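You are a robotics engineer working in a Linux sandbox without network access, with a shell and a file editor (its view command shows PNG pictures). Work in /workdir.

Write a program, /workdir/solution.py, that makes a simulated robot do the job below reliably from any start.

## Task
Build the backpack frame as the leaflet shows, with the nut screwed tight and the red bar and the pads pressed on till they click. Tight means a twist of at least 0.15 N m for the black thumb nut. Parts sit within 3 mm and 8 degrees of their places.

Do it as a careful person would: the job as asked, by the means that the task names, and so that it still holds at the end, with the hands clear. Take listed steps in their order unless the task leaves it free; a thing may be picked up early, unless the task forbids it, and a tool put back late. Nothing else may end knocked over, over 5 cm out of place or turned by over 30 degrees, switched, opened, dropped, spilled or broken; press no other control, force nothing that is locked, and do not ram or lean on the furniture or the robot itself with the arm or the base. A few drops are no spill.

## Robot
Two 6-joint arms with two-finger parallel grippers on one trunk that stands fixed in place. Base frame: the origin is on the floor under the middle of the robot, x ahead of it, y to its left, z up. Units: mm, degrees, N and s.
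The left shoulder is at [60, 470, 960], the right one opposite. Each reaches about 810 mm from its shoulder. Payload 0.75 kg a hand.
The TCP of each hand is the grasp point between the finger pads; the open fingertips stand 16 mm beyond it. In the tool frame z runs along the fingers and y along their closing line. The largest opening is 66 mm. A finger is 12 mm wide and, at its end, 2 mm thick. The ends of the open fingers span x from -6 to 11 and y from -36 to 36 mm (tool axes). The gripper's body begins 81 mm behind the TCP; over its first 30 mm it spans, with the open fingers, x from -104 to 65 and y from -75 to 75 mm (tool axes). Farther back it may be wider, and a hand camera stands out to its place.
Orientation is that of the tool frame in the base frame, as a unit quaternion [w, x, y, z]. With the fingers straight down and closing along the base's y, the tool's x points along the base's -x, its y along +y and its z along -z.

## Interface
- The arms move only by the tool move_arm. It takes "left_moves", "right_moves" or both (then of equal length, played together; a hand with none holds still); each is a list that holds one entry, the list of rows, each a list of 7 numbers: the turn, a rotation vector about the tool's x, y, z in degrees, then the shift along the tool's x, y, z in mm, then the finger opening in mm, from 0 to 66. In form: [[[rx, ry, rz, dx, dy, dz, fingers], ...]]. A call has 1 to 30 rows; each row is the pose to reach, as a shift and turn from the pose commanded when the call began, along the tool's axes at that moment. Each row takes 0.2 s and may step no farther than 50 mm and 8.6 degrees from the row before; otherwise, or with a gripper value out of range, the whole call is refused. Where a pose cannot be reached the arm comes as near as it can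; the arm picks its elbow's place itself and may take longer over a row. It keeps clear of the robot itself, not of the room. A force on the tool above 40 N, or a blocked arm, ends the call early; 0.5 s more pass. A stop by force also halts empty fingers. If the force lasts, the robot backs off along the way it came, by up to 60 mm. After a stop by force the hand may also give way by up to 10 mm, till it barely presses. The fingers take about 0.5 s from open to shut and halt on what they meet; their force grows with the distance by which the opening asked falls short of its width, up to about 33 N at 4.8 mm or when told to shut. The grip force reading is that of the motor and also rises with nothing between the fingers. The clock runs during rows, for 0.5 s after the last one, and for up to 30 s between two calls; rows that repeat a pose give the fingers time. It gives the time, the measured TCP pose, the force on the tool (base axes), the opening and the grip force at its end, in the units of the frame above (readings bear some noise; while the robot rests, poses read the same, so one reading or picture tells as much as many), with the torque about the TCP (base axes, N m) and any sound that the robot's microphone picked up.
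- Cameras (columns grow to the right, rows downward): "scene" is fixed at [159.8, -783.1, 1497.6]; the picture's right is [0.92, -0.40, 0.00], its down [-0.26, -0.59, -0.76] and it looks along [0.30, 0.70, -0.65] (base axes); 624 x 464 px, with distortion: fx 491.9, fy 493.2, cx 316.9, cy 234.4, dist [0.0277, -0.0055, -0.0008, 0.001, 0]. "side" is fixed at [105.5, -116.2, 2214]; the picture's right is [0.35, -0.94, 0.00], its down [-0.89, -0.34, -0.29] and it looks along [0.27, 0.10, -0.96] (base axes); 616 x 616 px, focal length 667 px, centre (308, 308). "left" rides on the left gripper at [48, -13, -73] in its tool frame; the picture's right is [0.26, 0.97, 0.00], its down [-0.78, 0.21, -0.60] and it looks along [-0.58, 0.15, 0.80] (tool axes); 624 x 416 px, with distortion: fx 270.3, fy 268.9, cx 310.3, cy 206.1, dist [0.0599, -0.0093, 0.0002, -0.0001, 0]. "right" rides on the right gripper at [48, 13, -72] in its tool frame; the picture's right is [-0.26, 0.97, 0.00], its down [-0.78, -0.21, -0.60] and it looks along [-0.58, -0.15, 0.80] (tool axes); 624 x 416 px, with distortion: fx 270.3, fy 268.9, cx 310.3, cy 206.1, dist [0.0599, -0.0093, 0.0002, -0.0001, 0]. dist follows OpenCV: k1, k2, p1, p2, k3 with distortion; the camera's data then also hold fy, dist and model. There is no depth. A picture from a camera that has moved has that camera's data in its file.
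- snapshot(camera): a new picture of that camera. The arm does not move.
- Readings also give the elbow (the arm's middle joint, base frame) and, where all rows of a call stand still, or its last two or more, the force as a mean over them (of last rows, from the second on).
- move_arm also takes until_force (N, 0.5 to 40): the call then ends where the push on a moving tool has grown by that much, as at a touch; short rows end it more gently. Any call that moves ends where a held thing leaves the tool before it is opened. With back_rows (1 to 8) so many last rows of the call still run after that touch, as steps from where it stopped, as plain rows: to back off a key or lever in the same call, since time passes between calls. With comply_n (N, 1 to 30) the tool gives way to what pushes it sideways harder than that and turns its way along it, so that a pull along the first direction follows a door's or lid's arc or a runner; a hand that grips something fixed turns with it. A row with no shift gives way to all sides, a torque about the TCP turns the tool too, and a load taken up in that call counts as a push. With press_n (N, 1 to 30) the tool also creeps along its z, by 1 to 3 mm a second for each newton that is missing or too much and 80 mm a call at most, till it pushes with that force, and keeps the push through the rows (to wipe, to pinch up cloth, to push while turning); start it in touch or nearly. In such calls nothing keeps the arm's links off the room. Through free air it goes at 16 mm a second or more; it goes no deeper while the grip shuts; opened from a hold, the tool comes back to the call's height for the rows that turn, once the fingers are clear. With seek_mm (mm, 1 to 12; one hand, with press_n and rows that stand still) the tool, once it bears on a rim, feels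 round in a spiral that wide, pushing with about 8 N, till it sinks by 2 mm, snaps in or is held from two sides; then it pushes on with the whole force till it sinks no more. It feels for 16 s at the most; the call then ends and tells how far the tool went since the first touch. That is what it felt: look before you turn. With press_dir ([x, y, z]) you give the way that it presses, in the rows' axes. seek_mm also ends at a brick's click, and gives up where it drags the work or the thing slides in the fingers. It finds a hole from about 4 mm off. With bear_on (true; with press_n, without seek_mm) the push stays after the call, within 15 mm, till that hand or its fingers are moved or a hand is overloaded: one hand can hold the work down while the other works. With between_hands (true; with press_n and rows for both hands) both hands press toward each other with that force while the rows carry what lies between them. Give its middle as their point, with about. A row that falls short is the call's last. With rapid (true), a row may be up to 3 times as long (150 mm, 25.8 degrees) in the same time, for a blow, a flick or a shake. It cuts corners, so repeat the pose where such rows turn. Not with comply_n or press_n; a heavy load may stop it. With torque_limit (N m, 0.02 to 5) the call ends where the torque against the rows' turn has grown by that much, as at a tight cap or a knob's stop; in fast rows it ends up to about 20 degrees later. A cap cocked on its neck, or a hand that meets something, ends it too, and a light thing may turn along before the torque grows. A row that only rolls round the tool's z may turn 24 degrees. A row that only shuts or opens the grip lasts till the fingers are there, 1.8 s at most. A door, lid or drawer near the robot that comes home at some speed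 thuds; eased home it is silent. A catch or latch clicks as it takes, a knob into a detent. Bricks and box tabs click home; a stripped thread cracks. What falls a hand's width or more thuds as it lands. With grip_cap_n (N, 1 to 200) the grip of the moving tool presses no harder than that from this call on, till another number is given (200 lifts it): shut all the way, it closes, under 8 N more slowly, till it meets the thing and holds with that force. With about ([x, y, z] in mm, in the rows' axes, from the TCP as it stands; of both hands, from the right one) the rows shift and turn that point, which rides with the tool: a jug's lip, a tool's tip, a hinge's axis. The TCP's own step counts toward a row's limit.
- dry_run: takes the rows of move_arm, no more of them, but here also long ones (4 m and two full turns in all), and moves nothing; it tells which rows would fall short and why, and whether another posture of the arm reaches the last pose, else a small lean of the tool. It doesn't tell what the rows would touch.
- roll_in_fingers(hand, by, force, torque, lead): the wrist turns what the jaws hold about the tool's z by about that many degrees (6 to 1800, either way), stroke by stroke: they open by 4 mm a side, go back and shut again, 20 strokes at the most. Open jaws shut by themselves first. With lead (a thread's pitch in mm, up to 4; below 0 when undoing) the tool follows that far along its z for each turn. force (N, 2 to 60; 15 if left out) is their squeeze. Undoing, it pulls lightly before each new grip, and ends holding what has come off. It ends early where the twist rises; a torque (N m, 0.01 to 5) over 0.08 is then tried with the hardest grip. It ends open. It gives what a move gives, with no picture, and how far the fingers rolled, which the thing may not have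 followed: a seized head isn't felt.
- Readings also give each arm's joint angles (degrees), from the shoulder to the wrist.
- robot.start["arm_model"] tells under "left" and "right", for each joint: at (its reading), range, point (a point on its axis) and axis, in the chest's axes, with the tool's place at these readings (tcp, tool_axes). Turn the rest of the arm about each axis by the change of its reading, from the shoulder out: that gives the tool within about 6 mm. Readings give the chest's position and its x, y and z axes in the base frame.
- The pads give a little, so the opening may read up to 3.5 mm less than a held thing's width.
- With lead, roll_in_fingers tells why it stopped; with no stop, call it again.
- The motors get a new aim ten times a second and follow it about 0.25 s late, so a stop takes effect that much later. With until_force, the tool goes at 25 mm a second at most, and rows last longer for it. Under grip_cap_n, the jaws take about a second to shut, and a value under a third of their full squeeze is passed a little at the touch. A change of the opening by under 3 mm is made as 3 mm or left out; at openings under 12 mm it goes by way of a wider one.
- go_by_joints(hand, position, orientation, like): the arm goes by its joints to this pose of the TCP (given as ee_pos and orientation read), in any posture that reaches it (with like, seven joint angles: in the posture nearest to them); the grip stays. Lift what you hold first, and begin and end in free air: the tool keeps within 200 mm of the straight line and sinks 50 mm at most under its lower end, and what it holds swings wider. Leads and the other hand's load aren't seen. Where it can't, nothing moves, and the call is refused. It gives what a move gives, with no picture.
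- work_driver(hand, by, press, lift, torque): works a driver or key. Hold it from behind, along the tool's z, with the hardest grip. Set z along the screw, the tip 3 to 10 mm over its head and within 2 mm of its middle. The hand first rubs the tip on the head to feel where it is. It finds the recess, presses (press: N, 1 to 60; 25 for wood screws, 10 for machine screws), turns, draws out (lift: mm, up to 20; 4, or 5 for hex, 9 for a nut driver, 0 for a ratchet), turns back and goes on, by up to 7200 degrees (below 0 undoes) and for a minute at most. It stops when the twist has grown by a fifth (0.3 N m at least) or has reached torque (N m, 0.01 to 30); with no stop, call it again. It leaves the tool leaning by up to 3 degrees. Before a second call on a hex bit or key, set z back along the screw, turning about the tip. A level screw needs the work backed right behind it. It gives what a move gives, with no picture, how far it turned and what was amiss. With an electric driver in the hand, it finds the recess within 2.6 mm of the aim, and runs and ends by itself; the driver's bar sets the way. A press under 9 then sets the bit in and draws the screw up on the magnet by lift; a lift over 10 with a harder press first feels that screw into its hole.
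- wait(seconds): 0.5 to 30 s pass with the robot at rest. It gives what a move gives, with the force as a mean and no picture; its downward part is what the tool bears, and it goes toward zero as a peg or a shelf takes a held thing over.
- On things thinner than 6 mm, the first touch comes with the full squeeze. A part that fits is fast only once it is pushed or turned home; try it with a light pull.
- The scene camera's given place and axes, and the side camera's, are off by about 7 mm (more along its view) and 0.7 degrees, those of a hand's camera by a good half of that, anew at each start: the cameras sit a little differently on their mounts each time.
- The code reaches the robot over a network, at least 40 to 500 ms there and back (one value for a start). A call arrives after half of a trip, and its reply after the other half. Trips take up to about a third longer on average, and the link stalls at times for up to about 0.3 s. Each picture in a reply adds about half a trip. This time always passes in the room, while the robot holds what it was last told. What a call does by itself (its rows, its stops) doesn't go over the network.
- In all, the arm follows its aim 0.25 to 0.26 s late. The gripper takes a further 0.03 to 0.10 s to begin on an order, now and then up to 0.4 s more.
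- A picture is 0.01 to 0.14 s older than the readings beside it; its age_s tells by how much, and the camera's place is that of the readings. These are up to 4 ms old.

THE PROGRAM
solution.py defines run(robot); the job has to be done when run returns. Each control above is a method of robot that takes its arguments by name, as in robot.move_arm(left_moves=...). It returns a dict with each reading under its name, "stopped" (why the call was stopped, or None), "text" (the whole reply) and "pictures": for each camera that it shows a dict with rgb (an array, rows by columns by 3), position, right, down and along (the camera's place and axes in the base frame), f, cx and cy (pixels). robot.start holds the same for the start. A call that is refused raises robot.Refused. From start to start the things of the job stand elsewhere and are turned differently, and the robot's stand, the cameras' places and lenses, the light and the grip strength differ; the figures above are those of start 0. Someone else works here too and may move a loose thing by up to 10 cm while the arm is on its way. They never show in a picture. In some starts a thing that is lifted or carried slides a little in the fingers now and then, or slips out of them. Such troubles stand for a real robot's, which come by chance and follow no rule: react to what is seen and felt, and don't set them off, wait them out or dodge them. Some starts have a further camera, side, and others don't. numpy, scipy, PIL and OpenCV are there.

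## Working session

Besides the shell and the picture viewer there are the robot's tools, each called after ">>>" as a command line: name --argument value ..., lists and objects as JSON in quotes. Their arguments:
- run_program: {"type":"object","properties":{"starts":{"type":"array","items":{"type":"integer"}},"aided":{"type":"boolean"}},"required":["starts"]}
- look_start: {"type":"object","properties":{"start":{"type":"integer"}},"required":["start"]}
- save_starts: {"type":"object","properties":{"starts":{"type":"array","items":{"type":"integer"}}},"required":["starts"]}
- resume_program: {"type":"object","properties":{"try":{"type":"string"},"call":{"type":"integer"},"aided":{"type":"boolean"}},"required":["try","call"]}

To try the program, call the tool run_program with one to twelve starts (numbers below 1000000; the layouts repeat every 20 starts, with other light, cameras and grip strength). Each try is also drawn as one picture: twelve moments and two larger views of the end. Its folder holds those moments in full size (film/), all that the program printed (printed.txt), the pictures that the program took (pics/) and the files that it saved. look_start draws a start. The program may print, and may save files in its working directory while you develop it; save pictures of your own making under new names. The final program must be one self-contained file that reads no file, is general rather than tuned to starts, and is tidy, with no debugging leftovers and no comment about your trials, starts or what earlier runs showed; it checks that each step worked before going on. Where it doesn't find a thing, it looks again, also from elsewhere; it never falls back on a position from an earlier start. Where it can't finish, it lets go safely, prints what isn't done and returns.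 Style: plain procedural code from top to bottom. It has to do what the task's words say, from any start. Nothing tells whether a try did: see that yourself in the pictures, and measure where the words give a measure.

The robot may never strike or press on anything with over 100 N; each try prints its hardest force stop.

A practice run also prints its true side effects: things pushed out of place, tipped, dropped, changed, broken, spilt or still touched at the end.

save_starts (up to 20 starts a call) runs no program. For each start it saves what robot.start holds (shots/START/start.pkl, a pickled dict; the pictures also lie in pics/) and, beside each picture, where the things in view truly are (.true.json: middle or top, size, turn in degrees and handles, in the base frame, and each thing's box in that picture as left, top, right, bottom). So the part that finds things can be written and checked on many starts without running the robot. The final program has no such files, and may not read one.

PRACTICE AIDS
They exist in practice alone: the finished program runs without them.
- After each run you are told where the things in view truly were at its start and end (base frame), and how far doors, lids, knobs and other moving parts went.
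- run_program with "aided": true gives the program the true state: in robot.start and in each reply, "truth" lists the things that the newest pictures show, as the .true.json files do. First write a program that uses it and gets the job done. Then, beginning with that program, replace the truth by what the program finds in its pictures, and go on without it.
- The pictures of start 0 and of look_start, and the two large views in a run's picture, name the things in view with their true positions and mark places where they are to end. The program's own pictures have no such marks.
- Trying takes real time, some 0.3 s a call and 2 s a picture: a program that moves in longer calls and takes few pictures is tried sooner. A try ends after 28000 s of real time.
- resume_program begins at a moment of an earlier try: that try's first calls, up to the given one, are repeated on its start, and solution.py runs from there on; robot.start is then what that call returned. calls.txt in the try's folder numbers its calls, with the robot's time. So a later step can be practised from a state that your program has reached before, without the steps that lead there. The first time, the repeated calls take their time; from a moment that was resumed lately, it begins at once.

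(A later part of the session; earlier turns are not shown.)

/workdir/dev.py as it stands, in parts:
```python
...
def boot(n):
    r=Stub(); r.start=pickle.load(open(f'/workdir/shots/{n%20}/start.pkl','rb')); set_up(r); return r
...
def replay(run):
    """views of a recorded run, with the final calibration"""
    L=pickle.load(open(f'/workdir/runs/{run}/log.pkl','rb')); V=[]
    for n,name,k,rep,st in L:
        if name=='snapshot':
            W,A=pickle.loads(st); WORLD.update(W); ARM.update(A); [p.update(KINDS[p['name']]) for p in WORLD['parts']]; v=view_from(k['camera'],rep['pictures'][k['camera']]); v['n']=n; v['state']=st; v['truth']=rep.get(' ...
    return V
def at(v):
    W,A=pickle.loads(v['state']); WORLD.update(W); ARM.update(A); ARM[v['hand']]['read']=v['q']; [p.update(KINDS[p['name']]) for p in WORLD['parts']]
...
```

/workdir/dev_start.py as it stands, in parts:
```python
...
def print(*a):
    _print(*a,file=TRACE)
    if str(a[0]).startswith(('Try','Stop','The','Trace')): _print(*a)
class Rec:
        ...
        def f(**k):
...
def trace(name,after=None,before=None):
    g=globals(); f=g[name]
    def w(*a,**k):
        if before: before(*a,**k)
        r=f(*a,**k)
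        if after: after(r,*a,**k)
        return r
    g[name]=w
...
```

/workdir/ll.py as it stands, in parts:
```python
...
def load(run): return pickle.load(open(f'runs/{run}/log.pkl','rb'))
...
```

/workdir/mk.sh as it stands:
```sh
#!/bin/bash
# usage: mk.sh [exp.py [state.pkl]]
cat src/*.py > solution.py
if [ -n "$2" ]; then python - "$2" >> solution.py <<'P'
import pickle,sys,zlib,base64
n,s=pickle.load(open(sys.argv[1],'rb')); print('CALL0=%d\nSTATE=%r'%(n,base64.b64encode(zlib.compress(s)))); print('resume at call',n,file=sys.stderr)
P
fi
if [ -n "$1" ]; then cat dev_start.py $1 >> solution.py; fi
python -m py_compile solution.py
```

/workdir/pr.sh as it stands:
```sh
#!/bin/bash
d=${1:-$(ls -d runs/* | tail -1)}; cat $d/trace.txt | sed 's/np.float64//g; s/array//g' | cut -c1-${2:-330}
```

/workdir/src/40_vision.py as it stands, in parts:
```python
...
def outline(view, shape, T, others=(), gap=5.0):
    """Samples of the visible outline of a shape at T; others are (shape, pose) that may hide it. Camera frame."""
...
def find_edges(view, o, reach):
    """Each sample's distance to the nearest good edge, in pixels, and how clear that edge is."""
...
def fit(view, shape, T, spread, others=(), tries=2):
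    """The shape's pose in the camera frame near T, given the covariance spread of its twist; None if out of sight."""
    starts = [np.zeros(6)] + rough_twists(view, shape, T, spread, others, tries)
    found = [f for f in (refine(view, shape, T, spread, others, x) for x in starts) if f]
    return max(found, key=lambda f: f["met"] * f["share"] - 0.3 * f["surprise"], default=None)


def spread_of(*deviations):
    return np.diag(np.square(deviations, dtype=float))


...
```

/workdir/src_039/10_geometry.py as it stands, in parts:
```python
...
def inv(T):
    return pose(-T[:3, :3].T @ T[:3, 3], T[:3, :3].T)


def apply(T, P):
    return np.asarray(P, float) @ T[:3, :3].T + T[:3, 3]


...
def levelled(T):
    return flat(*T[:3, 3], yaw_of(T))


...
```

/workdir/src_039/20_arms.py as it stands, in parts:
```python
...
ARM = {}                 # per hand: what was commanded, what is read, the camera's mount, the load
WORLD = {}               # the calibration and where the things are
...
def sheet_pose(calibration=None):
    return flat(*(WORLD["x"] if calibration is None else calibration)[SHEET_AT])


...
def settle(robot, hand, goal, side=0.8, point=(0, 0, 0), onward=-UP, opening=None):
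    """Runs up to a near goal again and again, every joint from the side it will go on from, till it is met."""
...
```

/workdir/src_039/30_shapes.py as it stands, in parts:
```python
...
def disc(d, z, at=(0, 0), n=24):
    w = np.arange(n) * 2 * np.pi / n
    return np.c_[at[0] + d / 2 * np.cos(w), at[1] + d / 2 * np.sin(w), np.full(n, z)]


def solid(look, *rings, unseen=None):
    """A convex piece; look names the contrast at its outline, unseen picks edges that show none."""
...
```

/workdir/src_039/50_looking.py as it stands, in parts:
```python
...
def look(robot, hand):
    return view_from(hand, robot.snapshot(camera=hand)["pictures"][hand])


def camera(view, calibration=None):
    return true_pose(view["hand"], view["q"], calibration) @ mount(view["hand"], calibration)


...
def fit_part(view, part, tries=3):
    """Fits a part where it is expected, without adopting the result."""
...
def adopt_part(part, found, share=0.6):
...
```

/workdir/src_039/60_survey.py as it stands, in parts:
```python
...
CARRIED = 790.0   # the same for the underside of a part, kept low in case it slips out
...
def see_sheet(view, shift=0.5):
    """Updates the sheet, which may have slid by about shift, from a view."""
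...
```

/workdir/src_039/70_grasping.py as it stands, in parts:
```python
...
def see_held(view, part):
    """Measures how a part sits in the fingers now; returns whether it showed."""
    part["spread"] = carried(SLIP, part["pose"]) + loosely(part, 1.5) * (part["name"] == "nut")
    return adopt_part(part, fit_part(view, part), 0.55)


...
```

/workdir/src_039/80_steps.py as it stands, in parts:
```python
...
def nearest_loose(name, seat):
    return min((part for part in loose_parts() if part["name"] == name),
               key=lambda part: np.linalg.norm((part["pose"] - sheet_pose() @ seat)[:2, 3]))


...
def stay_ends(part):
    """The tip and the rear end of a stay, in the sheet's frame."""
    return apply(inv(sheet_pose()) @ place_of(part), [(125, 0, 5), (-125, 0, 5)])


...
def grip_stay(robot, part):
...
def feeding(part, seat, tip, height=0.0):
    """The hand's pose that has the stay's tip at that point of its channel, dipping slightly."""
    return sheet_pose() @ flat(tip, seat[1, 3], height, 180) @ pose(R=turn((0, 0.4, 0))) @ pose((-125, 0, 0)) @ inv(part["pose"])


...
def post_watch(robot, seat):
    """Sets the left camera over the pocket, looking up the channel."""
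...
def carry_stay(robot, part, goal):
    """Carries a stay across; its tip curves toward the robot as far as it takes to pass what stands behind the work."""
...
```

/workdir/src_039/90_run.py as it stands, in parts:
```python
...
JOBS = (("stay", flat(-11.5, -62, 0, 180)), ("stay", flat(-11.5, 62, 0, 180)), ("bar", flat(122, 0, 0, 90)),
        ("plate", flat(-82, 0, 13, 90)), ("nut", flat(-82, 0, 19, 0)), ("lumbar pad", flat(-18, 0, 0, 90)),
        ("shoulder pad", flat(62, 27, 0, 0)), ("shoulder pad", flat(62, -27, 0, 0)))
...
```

```bash
cd /workdir; ./pr.sh runs/039_start70 200 | sed -n 10,75p; echo; ./pr.sh runs/039_start72 200 | grep -B8 -A10 "Trying"; echo;  ./pr.sh runs/039_start74 200 | grep -B8 -A16 "Trying"
```

```text
     stay [ 515.2 -422.9  754.2]/12.3/0.3 0.96
==== stay
checkpoint job0 43 t 103.2
   47 again stay 102 0.88 [-0.1  0.9  0.9  0.0 -0.2  0.2] 1.3 [ 502.1 -363.8  754.2]/12.5/0.1 | [501, -360, 761]/103/90 [514, -419, 761]/103/90
   49 again stay 92 0.99 [-0.2  0.3  0.2  0.0  0.1  0.1] 0.4 [ 501.8 -363.6  754.3]/12.6/0.2 | [501, -360, 761]/103/90 [514, -419, 761]/103/90
   57 grip miss [ 0.4 -0.4  0.4] open 30 lean 25 w 8.5 q5 70
   61 held True 52 1.00 [-0.6 -0.7 -1.1  0.0  1.3 -0.5] X [-83.2  -0.7  53.2] [-21.1  -0.2] w 8.5 | 
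   64 sheet True 348 0.98 [ 0.2 -0.1  0.1 -0.0  0.0 -0.1] -> [473.4  26.5 743.2 -90.4] [470, 30, 755]/-90/0
   64 stay 31 0.85 [-0.0  0.2  0.3  0.0 -0.1  0.2] [ 45.0 -61.0   9.5] [295.0 -59.8  11.1] F [-3.7 -1.9  2.7]
   68 sheet True 388 0.98 [-22.3   0.5   0.0   0.0   0.0  -3.9] -> [474.0  48.7 743.2 -94.3] [471, 52, 755]/-94/0
   68 stay 42 0.88 [ 0.0 -0.1  0.2 -0.0 -0.2 -0.3] [ 22.9 -59.2   6.2] [272.4 -43.5   7.9] F [-4.1 -3.7  3.0]
Trying again: the stay missed its loop
   75 held True 50 0.97 [ 0.0 -0.5  0.4 -0.0 -0.1 -0.2] X [-83.6  -1.1  52.4] [-20.8  -0.2] w 8.3 | 
   78 sheet True 360 0.98 [ 0.1  0.1 -0.1 -0.0  0.0  0.1] -> [474.2  48.6 743.2 -94.2] [471, 52, 755]/-94/0
   78 stay 36 0.97 [-1.0 -0.3  1.6 -0.0 -0.6  0.1] [ 46.9 -61.7  12.1] [296.9 -61.3  10.9] F [-4.1 -3.4  3.4]
   81 sheet True 361 0.98 [-0.2 -0.2  0.1 -0.0  0.0 -0.1] -> [474.0  48.8 743.2 -94.4] [471, 52, 755]/-94/0
   81 stay 39 0.91 [ 0.4  1.1 -1.0  0.0 -0.0  0.1] [ -4.6 -62.2   5.8] [245.4 -61.3   6.8] F [-5.4 -3.1  2.4]
   83 sheet True 359 0.98 [ 0.1  0.2  0.2  0.0 -0.0  0.0] -> [474.2  48.7 743.3 -94.3] [471, 52, 755]/-94/0
   83 stay 52 0.90 [ 0.3  0.1 -0.9  0.0 -0.2  0.1] [-51.9 -63.3   4.7] [198.1 -61.8   5.8] F [-5.6 -3.9  2.2]
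   85 sheet True 356 0.97 [-0.1 -0.1 -0.0 -0.0  0.0  0.0] -> [474.1  48.7 743.3 -94.3] [471, 52, 755]/-94/0
   85 stay 68 0.91 [ 0.5 -0.2 -0.0 -0.0  0.0 -0.1] [-99.1 -63.2   4.4] [150.9 -62.9   6.2] F [-5.7 -4.8  1.5]
   87 sheet True 361 0.96 [-1.3  0.2 -0.0 -0.0  0.0 -0.1] -> [474.5  50.0 743.3 -94.4] [471, 53, 755]/-94/0
   87 stay 64 0.91 [-0.1  0.2  0.1  0.0 -0.1  0.2] [-136.3  -62.3    2.6] [113.7 -60.5   4.8] F [-5.8 -7.4  2.1]
   87 release [-11.3 -61.4  -1.3]/-179.6/0.6
   91 sheet True 289 0.98 [-0.3  0.1 -0.0  0.0 -0.0  0.0] -> [474.6  50.2 743.3 -94.4] [471, 53, 755]/-94/0
   91 again stay 74 1.00 [ 1.8 -0.6 -1.5 -0.0  0.3 -0.1] 2.4 [ 414.8   67.7  740.4]/85.8/0.9 | [411, 70, 749]/176/90 [514, -418, 761]/103/90
==== stay
checkpoint job1 91 t 196.2
  slide [474.6  50.2 -94.4] [464.6  30.2 -94.4] 3
   96 sheet True 354 0.96 [ 0.5  0.1  0.2  0.0  0.0 -0.0] -> [474.5  49.7 743.3 -94.5] [471, 53, 755]/-94/0
   101 grip miss [ 0.7  0.6  0.1] open 32 lean 0 w 19.3 q5 54
   106 sheet True 348 0.99 [-0.1 -0.8 -0.1  0.0  0.0 -0.1] -> [465.6  32.4 743.3 -93.9] [462, 36, 755]/-94/0
   110 again stay 102 0.88 [-0.7  1.8  0.2  0.0 -0.2  0.1] 2.0 [ 514.2 -421.4  754.4]/12.4/0.1 | [401, 52, 749]/177/90 [514, -418, 761]/103/90
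   112 again stay 88 0.99 [ 0.3 -1.0  0.6 -0.0  0.4 -0.1] 1.2 [ 514.7 -422.3  755.0]/12.3/0.5 | [401, 52, 749]/177/90 [514, -418, 761]/103/90
   117 grip miss [ 1.4 -0.1  0.2] open 30 lean 21 w 8.3 q5 -58
   121 held True 52 1.00 [-1.1 -1.5 -1.0  0.0  0.7 -0.9] X [-84.8  -1.5  53.2] [-20.5   0.0] w 8.3 | 
   124 sheet True 312 0.99 [-0.7 -0.1 -0.5 -0.0  0.1  0.1] -> [465.4  33.0 743.3 -93.8] [462, 36, 755]/-94/0
   124 stay 34 0.83 [-0.0 -0.5  0.5 -0.0 -0.2 -0.3] [ 45.8  63.9   9.6] [ 295.8   62.6   10.5] F [-4.0 -1.2  1.8]
   127 sheet True 268 0.98 [-22.3   0.5  -0.1   0.0   0.0   3.8] -> [467.3  55.2 743.3 -90.0] [464, 58, 755]/-90/0
   127 stay 45 0.92 [ 0.1 -0.2  0.2 -0.0 -0.2  0.1] [ 23.0  61.7   6.5] [ 272.4   44.8    7.5] F [-7.1 -4.2  2.1]
Trying again: the stay missed its loop
  slide [467.3  55.2 -90.0] [457.3  35.2 -95.0] 3
   134 sheet True 356 0.96 [ 0.1 -0.4 -0.1 -0.0  0.0  0.0] -> [467.0  55.0 743.3 -90.0] [464, 58, 755]/-90/0
   137 grip miss [ 1.1  1.1  0.2] open 32 lean 0 w 19.3 q5 49
   142 sheet True 349 0.99 [-0.2 -1.0 -0.3 -0.1  0.0  0.1] -> [459.3  39.3 743.3 -93.9] [456, 42, 755]/-94/0
   147 held True 51 0.99 [-0.4  0.0 -2.9  0.0  1.6 -0.1] X [-83.7  -2.0  55.1] [-21.6  -0.0] w 8.5 | 
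   150 sheet True 320 0.99 [-0.3  0.1  0.1  0.0  0.0  0.1] -> [459.4  39.5 743.3 -93.8] [456, 42, 755]/-94/0
   150 stay 34 0.81 [-0.1 -0.3  0.6 -0.0 -0.1 -0.3] [ 45.1  63.2  10.2] [ 295.1   61.3   10.8] F [-5.3 -1.4  2.6]
   155 sheet True 263 0.97 [-22.3  -0.3  -0.2  -0.0   0.1   3.7] -> [460.6  61.6 743.3 -90.1] [457, 65, 755]/-90/0
   155 stay 45 0.91 [ 0.1  0.5  0.1  0.0 -0.3  0.1] [ 23.3  62.3   5.8] [ 272.8   46.1    6.8] F [-6.8 -4.7  2.8]
Trying again: the stay missed its loop
  slide [460.6  61.6 -90.1] [450.6  31.6 -90.1] 4
   162 sheet True 319 0.85 [ 0.3 -0.0  0.1  0.0  0.0 -0.0] -> [460.5  61.3 743.3 -90.2] [457, 65, 755]/-90/0
   166 grip miss [ 0.5  0.8  0.3] open 32 lean 0 w 19.3 q5 49
   171 sheet True 347 0.99 [-0.2  0.1  0.2 -0.0 -0.1  0.2] -> [451.5  36.6 743.3 -89.3] [448, 40, 755]/-89/0
   176 held True 50 0.99 [-0.3  0.3 -2.6 -0.0  1.7  0.4] X [-82.8  -1.5  56.9] [-22.8  -0.0] w 8.5 | 
   182 sheet True 341 0.99 [-0.1 -0.4 -0.3  0.0  0.1 -0.1] -> [451.2  36.5 743.3 -89.4] [448, 40, 755]/-89/0
   182 stay 38 1.00 [ 0.2  1.0 -0.8  0.0  0.1  0.5] [ 44.2  60.6   8.9] [ 294.1   62.9   10.2] F [-7.0 -3.2  2.9]
   185 sheet True 346 0.99 [-0.2 -0.0 -0.2  0.0  0.0 -0.0] -> [451.1  36.6 743.2 -89.4] [448, 40, 755]/-89/0
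   185 stay 42 0.96 [ 0.2 -0.1 -0.8  0.0 -0.3 -0.1] [-4.8 61.6  5.6] [ 245.2   61.5    6.6] F [-7.5 -3.2  2.1]
   187 sheet True 345 0.99 [-0.1  0.1 -0.1  0.0  0.0 -0.0] -> [451.1  36.6 743.2 -89.4] [448, 40, 755]/-89/0
   187 stay 51 0.93 [ 0.2  0.3 -0.1  0.0  0.1  0.3] [-52.0  61.9   4.3] [ 198.0   62.1    6.3] F [-8.2 -5.3  2.1]
   189 sheet True 345 0.99 [-0.0 -0.2 -0.0 -0.0  0.0  0.0] -> [451.0  36.6 743.2 -89.4] [448, 40, 755]/-89/0
   189 stay 68 0.94 [ 0.3  0.2  0.1  0.0 -0.1 -0.0] [-97.6  61.4   4.6] [ 152.4   61.0    6.1] F [-8.2 -5.5  2.3]
   191 sheet True 344 0.98 [-0.5 -0.0 -0.0 -0.0  0.0  0.1] -> [451.0  37.1 743.2 -89.3] [448, 40, 755]/-89/0
   191 stay 65 0.93 [-0.0  0.1  0.6  0.0 -0.2 -0.2] [-136.6   62.0    2.4] [ 113.4   61.2    5.4] F [-10.1  -8.7   2.3]

checkpoint job1 74 t 149.6
  slide [471.0  31.6 -90.9] [461.0  31.6 -95.9] 2
   79 sheet True 320 0.96 [ 0.6 -0.2 -0.0  0.0  0.0 -0.0] -> [470.7  30.9 743.2 -90.9] [470, 33, 755]/-90/0
   84 grip miss [ 0.5  0.1  0.1] open 32 lean 0 w 19.4 q5 50
   89 sheet True 320 1.00 [-0.1 -0.2  0.2  0.0 -0.0 -0.1] -> [463.9  32.6 743.2 -95.0] [463, 34, 755]/-94/0
   93 again stay 90 0.79 [-1.3 -0.9 -0.6 -0.0  0.6 -0.1] 22.0 [ 534.8 -434.2  755.5]/-20.4/0.6 | [403, 51, 749]/176/90 [538, -431, 761]/70/90
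   95 again stay 104 0.92 [ 0.1 -0.3  1.6 -0.0 -0.2 -0.0] 1.6 [ 534.9 -434.5  757.0]/-20.4/0.4 | [403, 51, 749]/176/90 [538, -431, 761]/70/90
   97 again stay 88 1.00 [ 0.1 -0.3  1.3 -0.0  0.6  0.3] 1.4 [ 534.9 -434.8  758.3]/-20.1/1.0 | [403, 51, 749]/176/90 [538, -431, 761]/70/90
Trying again: the fingers did not close as they should
   111 again stay 99 0.90 [ 0.9 -1.0 -0.7 -0.0 -0.4 -0.3] 1.5 [ 535.4 -436.0  757.6]/-20.4/0.6 | [403, 51, 749]/176/90 [539, -433, 761]/70/90
   113 again stay 91 1.00 [ 0.6 -0.6  0.7 -0.0  0.4  0.3] 1.1 [ 535.7 -436.7  758.3]/-20.1/1.0 | [403, 51, 749]/176/90 [539, -433, 761]/70/90
   118 grip miss [ 1.1  0.6  0.4] open 30 lean 20 w 8.4 q5 67
   122 held True 38 1.00 [-1.8  0.1 -2.1  0.0 -0.3 -0.1] X [-83.3   0.1  53.9] [-20.1   0.0] w 8.4 | 
   125 sheet True 333 1.00 [ 0.0  0.2  0.1  0.1 -0.1  0.1] -> [463.9  32.8 743.3 -94.9] [463, 34, 755]/-94/0
   125 stay 39 0.89 [-0.6  0.8  0.6  0.0 -0.4 -0.3] [ 46.3  63.2   9.5] [ 296.3   61.2   10.5] F [ 1.6 -1.0  2.2]
   129 sheet True 330 0.99 [-0.2  0.1  0.2  0.0 -0.0  0.0] -> [464.0  33.1 743.3 -94.9] [463, 34, 755]/-94/0
   129 stay 36 0.85 [ 0.7 -0.2 -1.2  0.0  0.2  0.0] [-5.6 61.7  5.3] [ 244.4   61.1    7.7] F [-8.0 -3.8  2.2]
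   131 sheet True 330 0.99 [-0.0 -0.0  0.2  0.0 -0.0  0.0] -> [464.0  33.2 743.3 -94.9] [463, 34, 755]/-94/0
   131 stay 49 0.92 [ 1.0 -0.5 -1.1 -0.0 -0.0  0.3] [-52.2  62.0   4.2] [ 197.8   63.1    5.2] F [-8.5 -5.6  1.7]

   205 seated 138 1.00 [-0.1 -0.1  0.6  0.4  0.3  0.1] [-0.0  0.2  1.1  0.4  0.3  0.1] | [423, 94, 759]/-88/0
==== nut
checkpoint job4 205 t 367.8
   208 again nut 45 0.92 [-1.2  0.6  1.1 -0.3  0.0 -0.0] 1.7 [ 621.9  216.5  748.4]/0.5/34.9 | [627, 211, 752]/81/36
   211 grip miss [ 1.3  1.5  0.3] open 41 lean 16 w 23.5 q5 -154
   213 held True 33 0.85 [ 0.4 -0.2 -0.3 -0.1  0.5  0.0] X [ 0.9 -0.2 17.5] [ 29.5   0.1] w 23.5 | [625, 211, 800]/82/32
   216 release [-165.1  119.4    5.4]/-152.0/34.4
  laid down nut [ 536.0  182.0  739.9]/120.0/0.0
Trying again: the nut cannot be fitted as it is held
   221 again nut 39 1.00 [ 2.2 -1.8  0.8 -0.9  0.1  0.0] 2.9 [ 536.5  184.7  740.7]/120.0/0.9 | [541, 182, 746]/79/0
   225 grip miss [ 1.7 -1.0  0.5] open 41 lean 0 w 23.5 q5 -4
   227 held True 34 0.84 [ 0.1 -0.1 -0.6  0.4  1.7  0.0] X [ 3.4 -0.1 20.8] [-1.6 -0.4] w 23.5 | [542, 183, 795]/79/0
   229 sheet True 125 0.94 [ 0.0  0.2  0.2 -0.0 -0.0  0.1] -> [422.7  13.7 743.0 -87.8] [426, 12, 755]/-88/0
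   229 held True 33 0.82 [ 0.1  0.0 -0.2 -0.1 -0.1  0.0] X [ 3.3 -0.1 21.0] [-1.5 -0.4] w 23.5 | [421, 93, 794]/21/0
      off [ 0.9 -2.6 25.9  0.2  1.5 -0.1]
   235 sheet True 41 1.00 [ 0.3 -0.6  0.0 -0.0 -0.0  0.1] -> [422.2  13.6 743.0 -87.8] [426, 12, 755]/-88/0
   235 held True 29 0.78 [-0.1 -0.1  0.2  0.3  0.4 -0.0] X [ 3.4 -0.1 20.8] [-1.9 -0.7] w 23.5 | [424, 94, 784]/-178/0
      off [-0.6 -1.0 16.6  0.7  2.1 -0.2]
   237 lowered [ 0.4  0.5  7.6  0.7  2.0 -0.0] F [-3.3  2.5  7.6] q5 -123
   238 sheet True 40 1.00 [-0.8 -0.2 -0.1 -0.0  0.0  0.0] -> [422.1  14.2 743.0 -87.7] [425, 13, 755]/-88/0
   238 held True 33 0.97 [ 0.0 -0.1  0.2 -1.1 -0.9 -0.0] X [ 3.3 -0.2 20.6] [-1.0  0.4] w 23.5 | [422, 95, 775]/-177/0
      off [  0.1  -0.1   7.8  -1.7  -0.3 161.6]
   242 turned False  q5 139 tcp [-81.8  -1.6  46.3]
   246 sheet True 183 0.92 [ 0.7  0.9  0.2 -0.0  0.0 -0.2] -> [423.0  13.5 743.0 -87.9] [426, 12, 755]/-88/0
   246 seated 41 0.93 [-0.3 -0.1 -0.7 -0.0  0.0 -0.0] [-0.2 -0.1  6.8 -0.0 -0.0  0.0] | [424, 94, 775]/-81/0
```

```bash
cd /workdir; cat > t4.py <<'EOF'
import glob,re,numpy as np
for d in sorted(glob.glob('runs/0[2-4]*')):
    try: L=open(d+'/trace.txt').read().split('\n')
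    except: continue
    out=[];prev=None
    for i,l in enumerate(L):
        m=re.match(r'\s+\d+ stay (?:\d+ [\d.]+ \[.*?\]|none) \[(.*?)\] \[(.*?)\]',l)
        if m:
            tip=np.array(m[1].split(),float)
            if prev is not None and prev>35 and tip[0]<35:
                s=re.search(r'\[(.*?)\]',L[i-1]); out.append('%.0f(%s)'%(tip[0],s[1].split()[0] if s else '?'))
            prev=tip[0]
    if out: print(d[5:],*out)
EOF
python t4.py
```

```text
025_start25 -4(-0.1) -2(-0.9)
025_start28 -3(-0.1) -4(-0.2)
025_start29 -4(0.0) -5(-0.3)
025_start35 -4(-0.0) -4(-0.0)
025_start39 -5(0.0) -0(-4.2)
028_start20 -4(-0.3) 15(-17.4) -2(-1.6)
028_start22 -4(-0.0) -4(0.0)
028_start23 -4(0.0) -4(-0.1)
028_start29 -0(-2.8) -4(0.2)
028_start30 -4(-0.2) -6(0.2)
028_start32 -4(0.0) -5(-0.1)
028_start36 -4(-0.2) -4(-0.1)
034_start34 -1(-2.6) 22(-23.5) 23(-22.7) -4(-0.1)
034_start41 -4(-0.1) -4(0.1)
034_start45 -3(0.1) -2(-0.1)
034_start46 -4(0.1) -5(0.1)
034_start47 -4(-0.0) -6(0.3)
034_start52 -4(0.1) -2(-0.3)
034_start59 24(-22.9) -3(-0.1) -7(0.1)
035_start61 -5(0.0) -6(0.1)
035_start63 -4(-0.2) -4(-0.1)
035_start64 -5(-0.1) -3(-0.0)
035_start65 -2(-0.4) 13(-15.2) 15(-16.3) -3(-0.3)
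035_start66 15(-16.2) 17(-21.0) 18(-21.1) 5(-9.0) 10(-14.6) 16(-19.0) 16(-15.1) 12(-13.3) 9(-11.8)
035_start67 -5(-0.1) -2(0.0)
035_start71 -5(-0.1) -5(-0.1)
035_start73 -6(0.1) -5(-0.0)
036_start66 35(0.1)
037_start66 35(0.2)
038_start66 10(-12.5) -6(0.2) -5(0.0) -4(-0.0) 4(-5.7) -0(-3.9) -4(0.0) -1(-1.4) 4(-5.9) 11(-14.2) -4(0.0) -2(-0.0)
039_start68 -5(0.0) -3(0.0)
039_start69 -4(0.1) -5(0.1)
039_start70 23(-22.3) -5(-0.2) 23(-22.3) 23(-22.3) -5(-0.2)
039_start72 -5(0.1) -6(-0.2)
039_start74 -4(-0.0) -5(-0.1)
039_start75 -4(0.0) -5(0.1)
039_start76 -5(-0.2) -5(-0.1)
039_start77 -4(0.1) -5(0.1)
```

```bash
cd /workdir; cat > exp.py <<'EOF'
def main(R):
    robot=R
    name,seat=JOBS[0]
    part=nearest_loose(name,seat); post_watch(R,seat); grip_stay(R,part)
    carry_stay(robot, part, feeding(part, seat, 50, CARRIED - sheet_pose()[2, 3]))
    see_held(look(robot, "right"), part)
    for h in (4,4,1,4,1):
        settle(robot, "right", feeding(part, seat, 45, h), point=apply(part["pose"], (125, 0, 5)), side=1.5)
        print('by readings', *stay_ends(part))
        vl=look(robot,'left'); vr=look(robot,'right')
        keep=pickle.dumps((WORLD['x'],WORLD['P'],part['pose'],part['spread']))
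        see_sheet(vr); print('  right sheet', *stay_ends(part)); see_held(vr,part); print('  right held', *stay_ends(part))
        see_sheet(vl,2); part["spread"] = spread_of(2, 2, 2, 0, 0.8, 1); adopt_part(part, fit_part(vl, part)); print('  then left', *stay_ends(part))
        WORLD['x'],WORLD['P'],part['pose'],part['spread']=pickle.loads(keep)
        see_sheet(vl,2); part["spread"] = spread_of(2, 2, 2, 0, 0.8, 1); adopt_part(part, fit_part(vl, part)); print('  only left', *stay_ends(part))
        WORLD['x'],WORLD['P'],part['pose'],part['spread']=pickle.loads(keep)
EOF
./mk.sh exp.py runs/039_start70/state_job0.pkl
```

```text
resume at call 43
```

>>> resume_program --try "039_start70" --call 43 --aided true

```text
start 70: the program ran to its end; ended at 163 s after 33 calls; force stops 0; side effects: frame stay is still touched; picture: runs/040_start70/film.png
truly, at the start (base frame, mm): frame stay middle [501.0, -360.0, 761.0], turned 103.0 degrees; frame stay middle [514.0, -419.0, 761.0], turned 103.0 degrees; teal hip plate middle [530.0, 350.0, 758.0], turned -90.0 degrees; red top bar middle [547.0, 244.0, 756.0], turned 95.0 degrees; black thumb nut middle [413.0, 286.0, 754.0], turned -169.0 degrees; shoulder pad middle [398.0, 353.0, 757.0], turned -90.0 degrees; shoulder pad middle [306.0, 343.0, 755.0], turned 174.0 degrees; lumbar pad middle [330.0, 254.0, 759.0], turned 74.0 degrees; pad board middle [470.0, 305.0, 748.0], turned -90.0 degrees; backpack frame sheet middle [470.0, 30.0, 755.0], turned -90.0 degrees
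truly, at the end (base frame, mm): frame stay middle [408.0, -138.0, 751.0], turned -180.0 degrees; frame stay middle [514.0, -419.0, 761.0], turned 103.0 degrees; teal hip plate middle [530.0, 350.0, 758.0], turned -90.0 degrees; red top bar middle [547.0, 244.0, 756.0], turned 95.0 degrees; black thumb nut middle [413.0, 286.0, 754.0], turned -169.0 degrees; shoulder pad middle [398.0, 353.0, 757.0], turned -90.0 degrees; shoulder pad middle [306.0, 343.0, 755.0], turned 174.0 degrees; lumbar pad middle [330.0, 254.0, 759.0], turned 74.0 degrees; backpack frame sheet middle [470.0, 30.0, 755.0], turned -90.0 degrees; pad board middle [470.0, 305.0, 748.0], turned -90.0 degrees; stay board middle [508.0, -390.0, 750.0], turned -77.0 degrees; leaflet middle [804.0, -35.0, 873.0], turned -97.0 degrees; lining middle [826.0, 337.0, 759.0], its own corners [[797.0, 398.0, 741.0], [723.0, 276.0, 752.0], [910.0, 333.0, 741.0], [832.0, 456.0, 741.0]], 30% lying open
```

```bash
cd /workdir; ./mk.sh exp.py runs/035_start66/state_job0.pkl
```

```text
resume at call 43
```

>>> resume_program --try "035_start66" --call 43 --aided true

```text
start 66: the program ran to its end; ended at 160 s after 36 calls; force stops 0; side effects: frame stay is still touched; picture: runs/041_start66/film.png
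truly, at the start (base frame, mm): frame stay middle [554.0, -297.0, 761.0], turned 107.0 degrees; frame stay middle [572.0, -354.0, 761.0], turned 107.0 degrees; teal hip plate middle [580.0, 400.0, 758.0], turned -90.0 degrees; red top bar middle [596.0, 326.0, 756.0], turned 77.0 degrees; black thumb nut middle [461.0, 337.0, 754.0], turned -48.0 degrees; shoulder pad middle [448.0, 403.0, 757.0], turned -90.0 degrees; shoulder pad middle [377.0, 370.0, 757.0], turned -23.0 degrees; lumbar pad middle [381.0, 283.0, 759.0], turned 175.0 degrees; pad board middle [520.0, 355.0, 748.0], turned -90.0 degrees; backpack frame sheet middle [520.0, 80.0, 755.0], turned -90.0 degrees
truly, at the end (base frame, mm): frame stay middle [458.0, -89.0, 749.0], turned -180.0 degrees; frame stay middle [572.0, -354.0, 761.0], turned 107.0 degrees; teal hip plate middle [580.0, 400.0, 758.0], turned -90.0 degrees; red top bar middle [596.0, 326.0, 756.0], turned 77.0 degrees; black thumb nut middle [461.0, 337.0, 754.0], turned -48.0 degrees; shoulder pad middle [448.0, 403.0, 757.0], turned -90.0 degrees; shoulder pad middle [377.0, 370.0, 757.0], turned -23.0 degrees; lumbar pad middle [381.0, 283.0, 759.0], turned 175.0 degrees; backpack frame sheet middle [520.0, 80.0, 755.0], turned -90.0 degrees; pad board middle [520.0, 355.0, 748.0], turned -90.0 degrees; stay board middle [563.0, -327.0, 750.0], turned -73.0 degrees; leaflet middle [778.0, 24.0, 873.0], turned -100.0 degrees; lining middle [876.0, 387.0, 759.0], its own corners [[847.0, 448.0, 741.0], [773.0, 326.0, 752.0], [960.0, 383.0, 741.0], [882.0, 506.0, 741.0]], 30% lying open
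```

```bash
cd /workdir; ./pr.sh runs/040_start70 150 | cut -c1-110; ./pr.sh runs/041_start66 150 | cut -c1-110
```

```text
   47 again stay 101 0.88 [-0.3  0.7  0.6  0.0 -0.1  0.1] 0.9 [ 502.0 -364.1  753.8]/12.4/0.1 | [501, -360, 76
   49 again stay 85 0.99 [-0.1  0.6  0.3  0.0  0.2  0.1] 0.7 [ 501.8 -363.6  754.1]/12.5/0.3 | [501, -360, 761
   54 grip miss [ 1.6  0.9  0.1] open 30 lean 25 w 8.5 q5 70
   58 held True 49 0.97 [-1.1 -0.4  1.4  0.0  0.1 -0.3] X [-86.3  -0.4  49.7] [-19.8  -0.2] w 8.5 | 
by readings [ 44.5 -63.0   9.6] [294.5 -62.1  10.9]
   62 sheet True 50 0.93 [-0.0 -1.3 -0.5 -0.1  0.0  0.1] -> [473.3  26.9 743.0 -90.3] [470, 30, 755]/-90/0
  right sheet [ 44.4 -61.9  10.1] [294.4 -61.4  11.5]
   62 held True 50 0.98 [ 0.3  0.2  0.3 -0.0 -0.4  0.1] X [-86.7  -0.2  49.5] [-19.5  -0.2] w 8.5 | 
  right held [ 44.2 -62.4  11.2] [294.2 -61.3  11.0]
   62 sheet True 356 0.97 [ 0.4  0.0  0.3 -0.0 -0.0 -0.1] -> [473.3  26.6 743.0 -90.4] [470, 30, 755]/-90/0
  then left [ 44.1 -62.3  11.3] [294.1 -61.0  10.8]
   62 sheet True 356 0.97 [ 0.5 -0.0  0.3 -0.0 -0.0 -0.0] -> [473.5  26.5 743.1 -90.3] [470, 30, 755]/-90/0
  only left [ 44.7 -62.4  10.7] [294.7 -61.2  10.8]
by readings [ 45.6 -61.2   8.7] [295.6 -61.4  11.1]
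   65 sheet True 51 0.93 [ 0.1 -1.6 -0.9 -0.1 -0.0  0.1] -> [473.3  26.9 743.0 -90.2] [470, 30, 755]/-90/0
  right sheet [ 45.4 -59.9   9.4] [295.4 -60.7  11.7]
   65 held True 47 0.92 [ 0.3  0.1 -0.2 -0.0 -0.1  0.1] X [-86.5  -0.3  50.0] [-19.7  -0.2] w 8.5 | 
  right held [ 45.1 -60.2   9.5] [295.1 -60.5  11.2]
   65 sheet True 355 0.97 [ 0.5  0.1  0.2  0.0 -0.0 -0.1] -> [473.3  26.5 743.0 -90.4] [470, 30, 755]/-90/0
  then left [ 45.3 -60.3  10.5] [295.3 -60.7  11.0]
   65 sheet True 355 0.97 [ 0.6 -0.0  0.2  0.0 -0.0 -0.0] -> [473.5  26.4 743.1 -90.3] [470, 30, 755]/-90/0
  only left [ 45.8 -60.4  10.1] [295.8 -61.0  10.9]
by readings [ 45.3 -61.4   5.2] [295.3 -61.4   8.1]
   68 sheet True 51 0.94 [ 0.2 -0.9 -0.6 -0.0 -0.0  0.0] -> [473.4  26.9 743.1 -90.3] [470, 30, 755]/-90/0
  right sheet [ 45.1 -60.7   5.7] [295.1 -60.7   8.5]
   68 held True 51 1.00 [ 0.4  0.2  0.2 -0.0 -0.4  0.2] X [-86.7  -0.1  49.6] [-19.5  -0.2] w 8.5 | 
  right held [ 44.7 -61.3   6.8] [294.7 -60.6   7.8]
   68 sheet True 354 0.97 [ 0.5 -0.0  0.3  0.0 -0.0 -0.1] -> [473.3  26.5 743.1 -90.4] [470, 30, 755]/-90/0
  then left [ 44.6 -61.2   7.2] [294.6 -60.6   7.6]
   68 sheet True 354 0.97 [ 0.5 -0.1  0.3  0.0 -0.0 -0.0] -> [473.4  26.4 743.1 -90.3] [470, 30, 755]/-90/0
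  only left [ 45.4 -61.3   6.4] [295.4 -60.8   7.9]
by readings [ 43.7 -62.2   8.9] [293.7 -60.6  11.3]
   72 sheet True 50 0.93 [ 0.1 -1.2 -0.7 -0.1 -0.0  0.1] -> [473.4  26.9 743.0 -90.3] [470, 30, 755]/-90/0
  right sheet [ 43.5 -61.2   9.5] [293.5 -60.0  11.8]
   72 held True 50 0.98 [ 0.4  0.3  0.2 -0.0 -0.4  0.2] X [-86.7  -0.1  49.7] [-19.5  -0.2] w 8.5 | 
  right held [ 43.2 -62.0  10.5] [293.1 -59.8  11.2]
   72 sheet True 357 0.97 [ 0.5  0.0  0.3  0.0 -0.0 -0.1] -> [473.3  26.5 743.1 -90.4] [470, 30, 755]/-90/0
  then left [ 43.0 -61.8  10.7] [293.0 -59.5  10.9]
   72 sheet True 357 0.97 [ 0.5 -0.0  0.3  0.0 -0.0 -0.0] -> [473.5  26.4 743.1 -90.3] [470, 30, 755]/-90/0
  only left [ 43.8 -61.9  10.0] [293.8 -59.7  11.1]
by readings [ 44.4 -63.0   6.3] [294.4 -61.6   7.3]
   76 sheet True 49 0.93 [-0.1 -1.0 -0.3 -0.0  0.0  0.1] -> [473.3  26.9 743.0 -90.3] [470, 30, 755]/-90/0
  right sheet [ 44.4 -62.2   6.6] [294.4 -61.1   7.8]
   76 held True 50 0.97 [ 0.3  0.3  0.1 -0.0 -0.3  0.2] X [-86.6  -0.1  49.7] [-19.5  -0.2] w 8.5 | 
  right held [ 44.1 -63.0   7.4] [294.1 -60.9   7.2]
   76 sheet True 355 0.97 [ 0.3  0.0  0.4  0.0 -0.0 -0.1] -> [473.2  26.7 743.0 -90.4] [470, 30, 755]/-90/0
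  then left [ 44.1 -62.9   7.4] [294.1 -60.7   7.0]
   76 sheet True 355 0.97 [ 0.3 -0.0  0.4  0.0 -0.0 -0.0] -> [473.4  26.6 743.1 -90.3] [470, 30, 755]/-90/0
  only left [ 44.6 -62.9   7.0] [294.6 -60.9   7.1]
   47 again stay 99 0.87 [ 0.1 -0.9  0.6 -0.0 -0.2  0.2] 1.1 [ 558.5 -291.7  757.4]/17.1/0.4 | [554, -297, 761
   49 again stay 88 0.99 [ 0.3  0.0  0.5  0.0  0.2  0.2] 0.6 [ 558.8 -291.6  757.9]/17.3/0.6 | [554, -297, 761
   55 grip miss [ 1.1  2.0  0.5] open 30 lean 21 w 8.3 q5 34
   59 held True 47 1.00 [-0.4  0.2 -0.6  0.0  0.1 -0.1] X [-86.0   0.2  50.9] [-20.0  -0.0] w 8.5 | 
by readings [ 45.2 -61.6   7.9] [295.1 -61.2  10.3]
   64 sheet True 50 0.90 [-0.1  1.1  1.1  0.1  0.1 -0.1] -> [523.1  85.7 743.2 -89.8] [520, 80, 755]/-90/0
  right sheet [ 45.3 -62.6   7.1] [295.3 -62.0   9.7]
   64 held True 47 1.00 [ 0.5  0.1 -0.7 -0.0 -0.1  0.1] X [-86.3   0.3  51.8] [-19.9  -0.0] w 8.5 | 
  right held [ 44.8 -63.0   6.6] [294.8 -61.8   8.8]
   64 sheet True 344 0.99 [ 0.2 -0.6  0.2 -0.0 -0.0  0.0] -> [522.6  85.5 743.2 -89.8] [520, 80, 755]/-90/0
  then left [ 45.1 -62.9   7.5] [295.1 -61.9   8.7]
   64 sheet True 344 0.99 [ 0.3 -0.6  0.2 -0.0 -0.0  0.0] -> [522.5  85.5 743.2 -89.8] [520, 80, 755]/-90/0
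  only left [ 45.0 -62.7   7.7] [295.0 -62.0  10.1]
by readings [ 44.5 -62.1   8.5] [294.5 -62.6  10.6]
   68 sheet True 51 0.91 [-0.2  0.8  1.0  0.1  0.1  0.0] -> [523.0  85.7 743.2 -89.8] [520, 80, 755]/-90/0
  right sheet [ 44.7 -62.9   7.8] [294.7 -63.4  10.0]
   68 held True 45 0.98 [ 0.6  0.1 -0.6 -0.0 -0.2  0.1] X [-86.4   0.3  51.7] [-19.8  -0.0] w 8.5 | 
  right held [ 44.1 -63.2   7.6] [294.1 -63.3   8.9]
   68 sheet True 343 0.99 [ 0.3 -0.7 -0.0 -0.1 -0.1 -0.0] -> [522.5  85.6 743.1 -89.8] [520, 80, 755]/-90/0
  then left [ 44.1 -63.1   8.1] [294.1 -63.2   8.8]
   68 sheet True 343 0.99 [ 0.3 -0.7 -0.0 -0.1 -0.1  0.0] -> [522.4  85.6 743.1 -89.8] [520, 80, 755]/-90/0
  only left [ 44.2 -63.0   8.2] [294.2 -63.0  10.3]
by readings [ 44.2 -62.6   5.6] [294.2 -62.6   7.7]
   71 sheet True 50 0.94 [-0.2  1.1  1.2  0.1  0.1 -0.0] -> [523.1  85.6 743.1 -89.8] [520, 80, 755]/-90/0
  right sheet [ 44.4 -63.7   4.8] [294.4 -63.5   7.1]
   71 held True 47 1.00 [ 0.7  0.1 -0.8 -0.0 -0.2  0.1] X [-86.4   0.3  52.0] [-19.8  -0.0] w 8.5 | 
  right held [ 43.7 -64.0   4.3] [293.7 -63.3   5.9]
   71 sheet True 342 0.98 [ 0.3 -0.7 -0.0 -0.1 -0.1  0.0] -> [522.5  85.6 743.1 -89.8] [520, 80, 755]/-90/0
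  then left [ 43.8 -63.9   4.9] [293.8 -63.0   5.8]
   71 sheet True 342 0.98 [ 0.3 -0.7 -0.0 -0.1 -0.1  0.0] -> [522.4  85.5 743.1 -89.8] [520, 80, 755]/-90/0
  only left [ 43.9 -63.7   5.3] [293.9 -63.4   7.5]
by readings [ 46.1 -62.4   8.0] [296.1 -62.0  10.1]
   76 sheet True 51 0.92 [-0.1  1.1  1.0  0.1  0.1 -0.0] -> [523.1  85.7 743.2 -89.8] [520, 80, 755]/-90/0
  right sheet [ 46.3 -63.4   7.2] [296.3 -62.8   9.4]
   76 held True 46 1.00 [ 0.6  0.1 -0.6 -0.0 -0.2  0.1] X [-86.4   0.3  51.7] [-19.8  -0.0] w 8.5 | 
  right held [ 45.7 -63.8   7.1] [295.7 -62.7   8.5]
   76 sheet True 343 0.99 [ 0.2 -0.8 -0.2 -0.1 -0.0  0.0] -> [522.5  85.6 743.2 -89.8] [520, 80, 755]/-90/0
  then left [ 45.8 -63.6   7.5] [295.7 -63.1   8.4]
   76 sheet True 343 0.99 [ 0.2 -0.8 -0.2 -0.1 -0.0  0.0] -> [522.4  85.6 743.1 -89.8] [520, 80, 755]/-90/0
  only left [ 45.8 -63.5   7.6] [295.8 -62.5   9.8]
by readings [ 45.3 -61.5   6.1] [295.3 -61.6   7.4]
   79 sheet True 51 0.91 [-0.2  1.3  1.4  0.1  0.1 -0.1] -> [523.1  85.6 743.1 -89.8] [520, 80, 755]/-90/0
  right sheet [ 45.5 -62.7   5.0] [295.5 -62.6   6.7]
   79 held True 46 1.00 [ 0.6  0.1 -0.5 -0.0 -0.2  0.1] X [-86.4   0.3  51.7] [-19.8  -0.0] w 8.5 | 
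  right held [ 45.0 -63.1   4.9] [295.0 -62.4   5.8]
   79 sheet True 341 0.98 [ 0.3 -0.6 -0.2 -0.1 -0.0  0.0] -> [522.7  85.5 743.2 -89.8] [520, 80, 755]/-90/0
  then left [ 44.9 -63.0   5.3] [294.9 -62.2   5.6]
   79 sheet True 341 0.98 [ 0.3 -0.5 -0.2 -0.1 -0.0  0.0] -> [522.6  85.4 743.1 -89.8] [520, 80, 755]/-90/0
  only left [ 44.9 -62.8   5.6] [294.9 -62.0   7.1]
```

```bash
cd /workdir; cat > t5.py <<'EOF'
import glob,pickle,re
exec(open('dev.py').read()); boot(0)
rows=[]
for d in sorted(glob.glob('runs/03[59]*')+glob.glob('runs/028*')):
    L=pickle.load(open(d+'/log.pkl','rb')); prev=None
    tr=open(d+'/trace.txt').read()
    for i,(n,name,k,rep,st) in enumerate(L[:-1]):
        W,A=pickle.loads(st); h=A['right']['holds']
        if h and k['camera']=='right' and not pickle.loads(L[i-1][4])[1]['right']['holds']:
            W2,A2=pickle.loads(L[i+1][4]); h2=A2['right']['holds']
            if not h2: continue
            def depth(X): 
                p=apply(inv(X),(8.3,0,15.7)); return 5-p[2]
            m=re.findall(r'(\d+) again stay.*?\] [\d.]+ \[(.*?)\]/(.*?)/(.*?) ',tr); m=[x for x in m if int(x[0])<n][-1]
            g=[x for x in re.findall(r'(\d+) grip miss \[(.*?)\]',tr) if int(x[0])<n][-1]
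            z=float(m[1].split()[2])
            rows.append((z,float(g[1].split()[1]),depth(h['pose']),depth(h2['pose'])))
            print(d[5:],n,'z %.1f tilt %s along %s booked %.1f seen %.1f'%(z,m[3],g[1].split()[1],*rows[-1][2:]))
r=np.array(rows); r=r[r[:,0]>750]; print(r.mean(0),r.std(0)); print(np.corrcoef(r.T))
EOF
python t5.py
```

```text
028_start20 66 z 758.2 tilt 1.0 along 0.8 booked 4.3 seen 2.5
028_start20 113 z 759.0 tilt 1.0 along 0.7 booked 4.2 seen 2.5
028_start22 58 z 756.5 tilt 0.5 along 0.7 booked 4.3 seen 4.2
028_start22 106 z 756.9 tilt 0.7 along 0.9 booked 4.3 seen 3.2
028_start23 58 z 755.8 tilt 0.7 along 0.4 booked 3.9 seen 3.3
028_start23 107 z 756.6 tilt 1.0 along 0.2 booked 3.7 seen 2.1
028_start29 60 z 758.7 tilt 0.7 along 0.4 booked 4.0 seen 3.0
028_start29 130 z 756.6 tilt 2.0 along 1.0 booked 4.3 seen 3.2
028_start30 60 z 755.9 tilt 0.6 along 0.5 booked 3.8 seen 3.7
028_start30 106 z 756.0 tilt 0.8 along 0.7 booked 4.2 seen 3.8
028_start32 63 z 755.8 tilt 0.3 along -0.9 booked 2.6 seen 3.8
028_start32 117 z 753.7 tilt 2.8 along 0.4 booked 3.9 seen 2.8
028_start36 63 z 754.9 tilt 0.4 along 0.0 booked 3.4 seen 4.6
028_start36 134 z 756.0 tilt 0.7 along 1.3 booked 4.7 seen 4.5
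035_start61 58 z 757.1 tilt 0.8 along 0.2 booked 3.8 seen 2.9
035_start61 107 z 756.8 tilt 1.2 along 0.3 booked 3.8 seen 2.2
035_start63 58 z 757.6 tilt 1.1 along 0.4 booked 3.9 seen 2.5
035_start63 106 z 758.2 tilt 1.1 along 1.3 booked 4.8 seen 2.7
035_start64 59 z 755.0 tilt 0.7 along 2.2 booked 5.7 seen 5.8
035_start64 112 z 755.7 tilt 0.8 along 0.4 booked 3.9 seen 4.0
035_start65 74 z 755.8 tilt 0.7 along 0.4 booked 3.9 seen 3.9
035_start65 114 z 756.2 tilt 0.7 along 1.0 booked 4.5 seen 4.3
035_start66 59 z 758.0 tilt 0.6 along 1.3 booked 4.9 seen 4.6
035_start66 171 z 757.8 tilt 0.9 along 0.3 booked 3.8 seen 3.6
035_start67 58 z 754.0 tilt 0.0 along 0.0 booked 3.7 seen 5.5
035_start67 96 z 754.9 tilt 0.3 along -0.2 booked 3.4 seen 4.1
035_start71 58 z 753.9 tilt 0.4 along 0.7 booked 4.3 seen 5.6
035_start71 105 z 751.8 tilt 2.3 along 0.0 booked 3.7 seen 3.3
035_start73 74 z 757.9 tilt 0.6 along 0.5 booked 4.0 seen 3.1
035_start73 114 z 758.3 tilt 0.8 along 1.6 booked 5.1 seen 4.0
039_start68 72 z 755.4 tilt 0.5 along 1.6 booked 5.1 seen 6.0
039_start68 121 z 755.5 tilt 0.8 along 1.5 booked 5.0 seen 5.1
039_start69 60 z 758.4 tilt 0.7 along 1.0 booked 4.4 seen 3.5
039_start69 104 z 758.5 tilt 0.8 along 1.4 booked 5.1 seen 4.2
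039_start70 61 z 754.3 tilt 0.2 along -0.4 booked 3.0 seen 4.2
039_start70 121 z 755.0 tilt 0.5 along -0.1 booked 3.3 seen 3.5
039_start72 58 z 757.7 tilt 0.9 along 0.7 booked 4.2 seen 2.3
039_start72 122 z 758.3 tilt 1.0 along 0.6 booked 4.1 seen 1.5
039_start74 73 z 757.4 tilt 0.9 along -0.2 booked 3.3 seen 2.4
039_start74 118 z 758.0 tilt 1.2 along -0.2 booked 3.3 seen 1.4
039_start75 80 z 756.6 tilt 0.7 along -0.6 booked 2.9 seen 2.5
039_start75 128 z 756.1 tilt 1.8 along 0.7 booked 4.2 seen 2.6
039_start76 58 z 755.1 tilt 0.3 along 1.0 booked 4.5 seen 5.1
039_start76 107 z 755.8 tilt 0.6 along -0.7 booked 2.7 seen 2.2
039_start77 63 z 755.6 tilt 1.0 along 0.1 booked 3.6 seen 2.3
039_start77 108 z 756.5 tilt 1.2 along 0.6 booked 4.1 seen 2.3
[ 756.39    0.53    4.04    3.49] [ 1.54  0.64  0.65  1.13]
[[ 1.00  0.24  0.22 -0.46]
 [ 0.24  1.00  0.99  0.43]
 [ 0.22  0.99  1.00  0.44]
 [-0.46  0.43  0.44  1.00]]
```

```bash
cd /workdir; python t5.py | grep booked | awk '{print $4,$6,$10,$12}' > /tmp/d.txt; python - <<'EOF'
import numpy as np
d=np.loadtxt('/tmp/d.txt'); d=d[d[:,1]<1.5]
e=d[:,3]-d[:,2]; print(len(e),e.mean(),e.std())
for A in (np.c_[np.ones(len(d)),d[:,1]],np.c_[np.ones(len(d)),d[:,0]-756],np.c_[np.ones(len(d)),d[:,1],d[:,0]-756]):
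    c=np.linalg.lstsq(A,e,rcond=None)[0]; print(c,(e-A@c).std())
EOF
```

```text
42 -0.5 1.0424330514074591
[ 1.91330194 -3.33416716] 0.47969078270073523
[-0.16188623 -0.6017279 ] 0.6366171975545086
[ 1.4152148  -2.4256685  -0.28384318] 0.37693801456219095
```

```bash
cd /workdir; cat > t6.py <<'EOF'
import glob,pickle,re
exec(open('dev.py').read()); boot(0)
def rod(d):
    return [solid("copper", *[disc(dd, x, (0, 5), 32)[:, [2, 0, 1]] for dd, x in ((7, -125), (d, -121.8), (d, 121.8), (7, 125))])]
sh=rod(10)
for d in sorted(glob.glob('runs/03[59]*')):
    V=replay(d[5:]); out=[]
    for v in V:
        at(v)
        if v['hand']!='right' or ARM['right']['holds'] or len([p for p in WORLD['parts'] if p['name']=='stay'])<2 or 'x' not in WORLD: continue
        c=camera(v)
        if c[2,3]>930: continue
        ps=[p for p in WORLD['parts'] if p['name']=='stay' and p['state']=='loose' and p['pose'][2,3]>750]
        if len(ps)<2: continue
        p=min(ps,key=lambda p:np.linalg.norm(apply(p['pose'],(-100,0,0))[:2]-apply(c,(0,0,150))[:2]))
        T=levelled(p['pose']); T[2,3]=sheet_pose()[2,3]+12
        f=fit(v,sh,inv(c)@T,spread_of(3,3,.01,.01,.01,1))
        if not f: continue
        o=outline(v,sh,f['T']); off,q=find_edges(v,o,3)
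        dist=np.linalg.norm(apply(f['T'],o['P']),axis=1); side=np.sign(o['P'][:,1]); ok=(q>.3)&(np.abs(o['P'][:,0])<118)
        r=[]
        for lo,hi in ((100,160),(160,200),(200,250),(250,330)):
            m=ok&(dist>lo)&(dist<=hi); r.append(np.mean([np.median(off[m&(side==s)]) if (m&(side==s)).sum()>1 else np.nan for s in (-1,1)]))
        out.append(np.array(r))
        if len(out)==2: break
    print(d[5:],*out)
EOF
python t6.py 2>&1 | grep -v Warn
```

```text
035_start61 [-0.14 -0.24 -0.58 -1.59] [-0.33 -0.34   nan   nan]
035_start63 [-0.15 -0.25 -0.48 -1.44] [-0.26 -0.25   nan   nan]
035_start64 [-0.31 -0.54 -0.69 -1.65] [-0.43 -0.51   nan   nan]
035_start65 [-0.22 -0.35 -0.51 -1.40] [-0.37 -0.39   nan   nan]
035_start66 [-0.16 -0.24 -0.61 -1.54] [-0.30 -0.27   nan   nan]
035_start67 [-0.29 -0.48 -0.84 -1.83] [-0.68 -0.54   nan   nan]
035_start71 [-0.36 -0.52 -0.73 -1.68] [-0.55 -0.77   nan   nan]
035_start73 [-0.11 -0.28 -0.53 -1.11] [-0.13 -0.22 -0.55 -1.29]
039_start68 [-0.36 -0.55 -0.73 -1.47] [-0.55 -0.47   nan   nan]
039_start69 [-0.13 -0.17 -0.47 -1.40] [-0.22 -0.26   nan   nan]
039_start70 [-0.38 -0.43 -0.74 -1.67] [-0.58 -0.50   nan   nan]
039_start72 [-0.11 -0.34 -0.45 -1.19] [-0.23 -0.26   nan   nan]
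039_start74 [-0.14 -0.21 -0.53 -1.21] [  nan -0.29   nan   nan]
039_start75 [-0.26 -0.35 -0.66 -1.38] [-0.25 -0.32 -0.60 -1.47]
039_start76 [-0.29 -0.49 -0.68 -1.82] [-0.49 -0.52   nan   nan]
039_start77 [  nan -0.27 -0.66 -1.43] [-0.42 -0.35   nan   nan]
```

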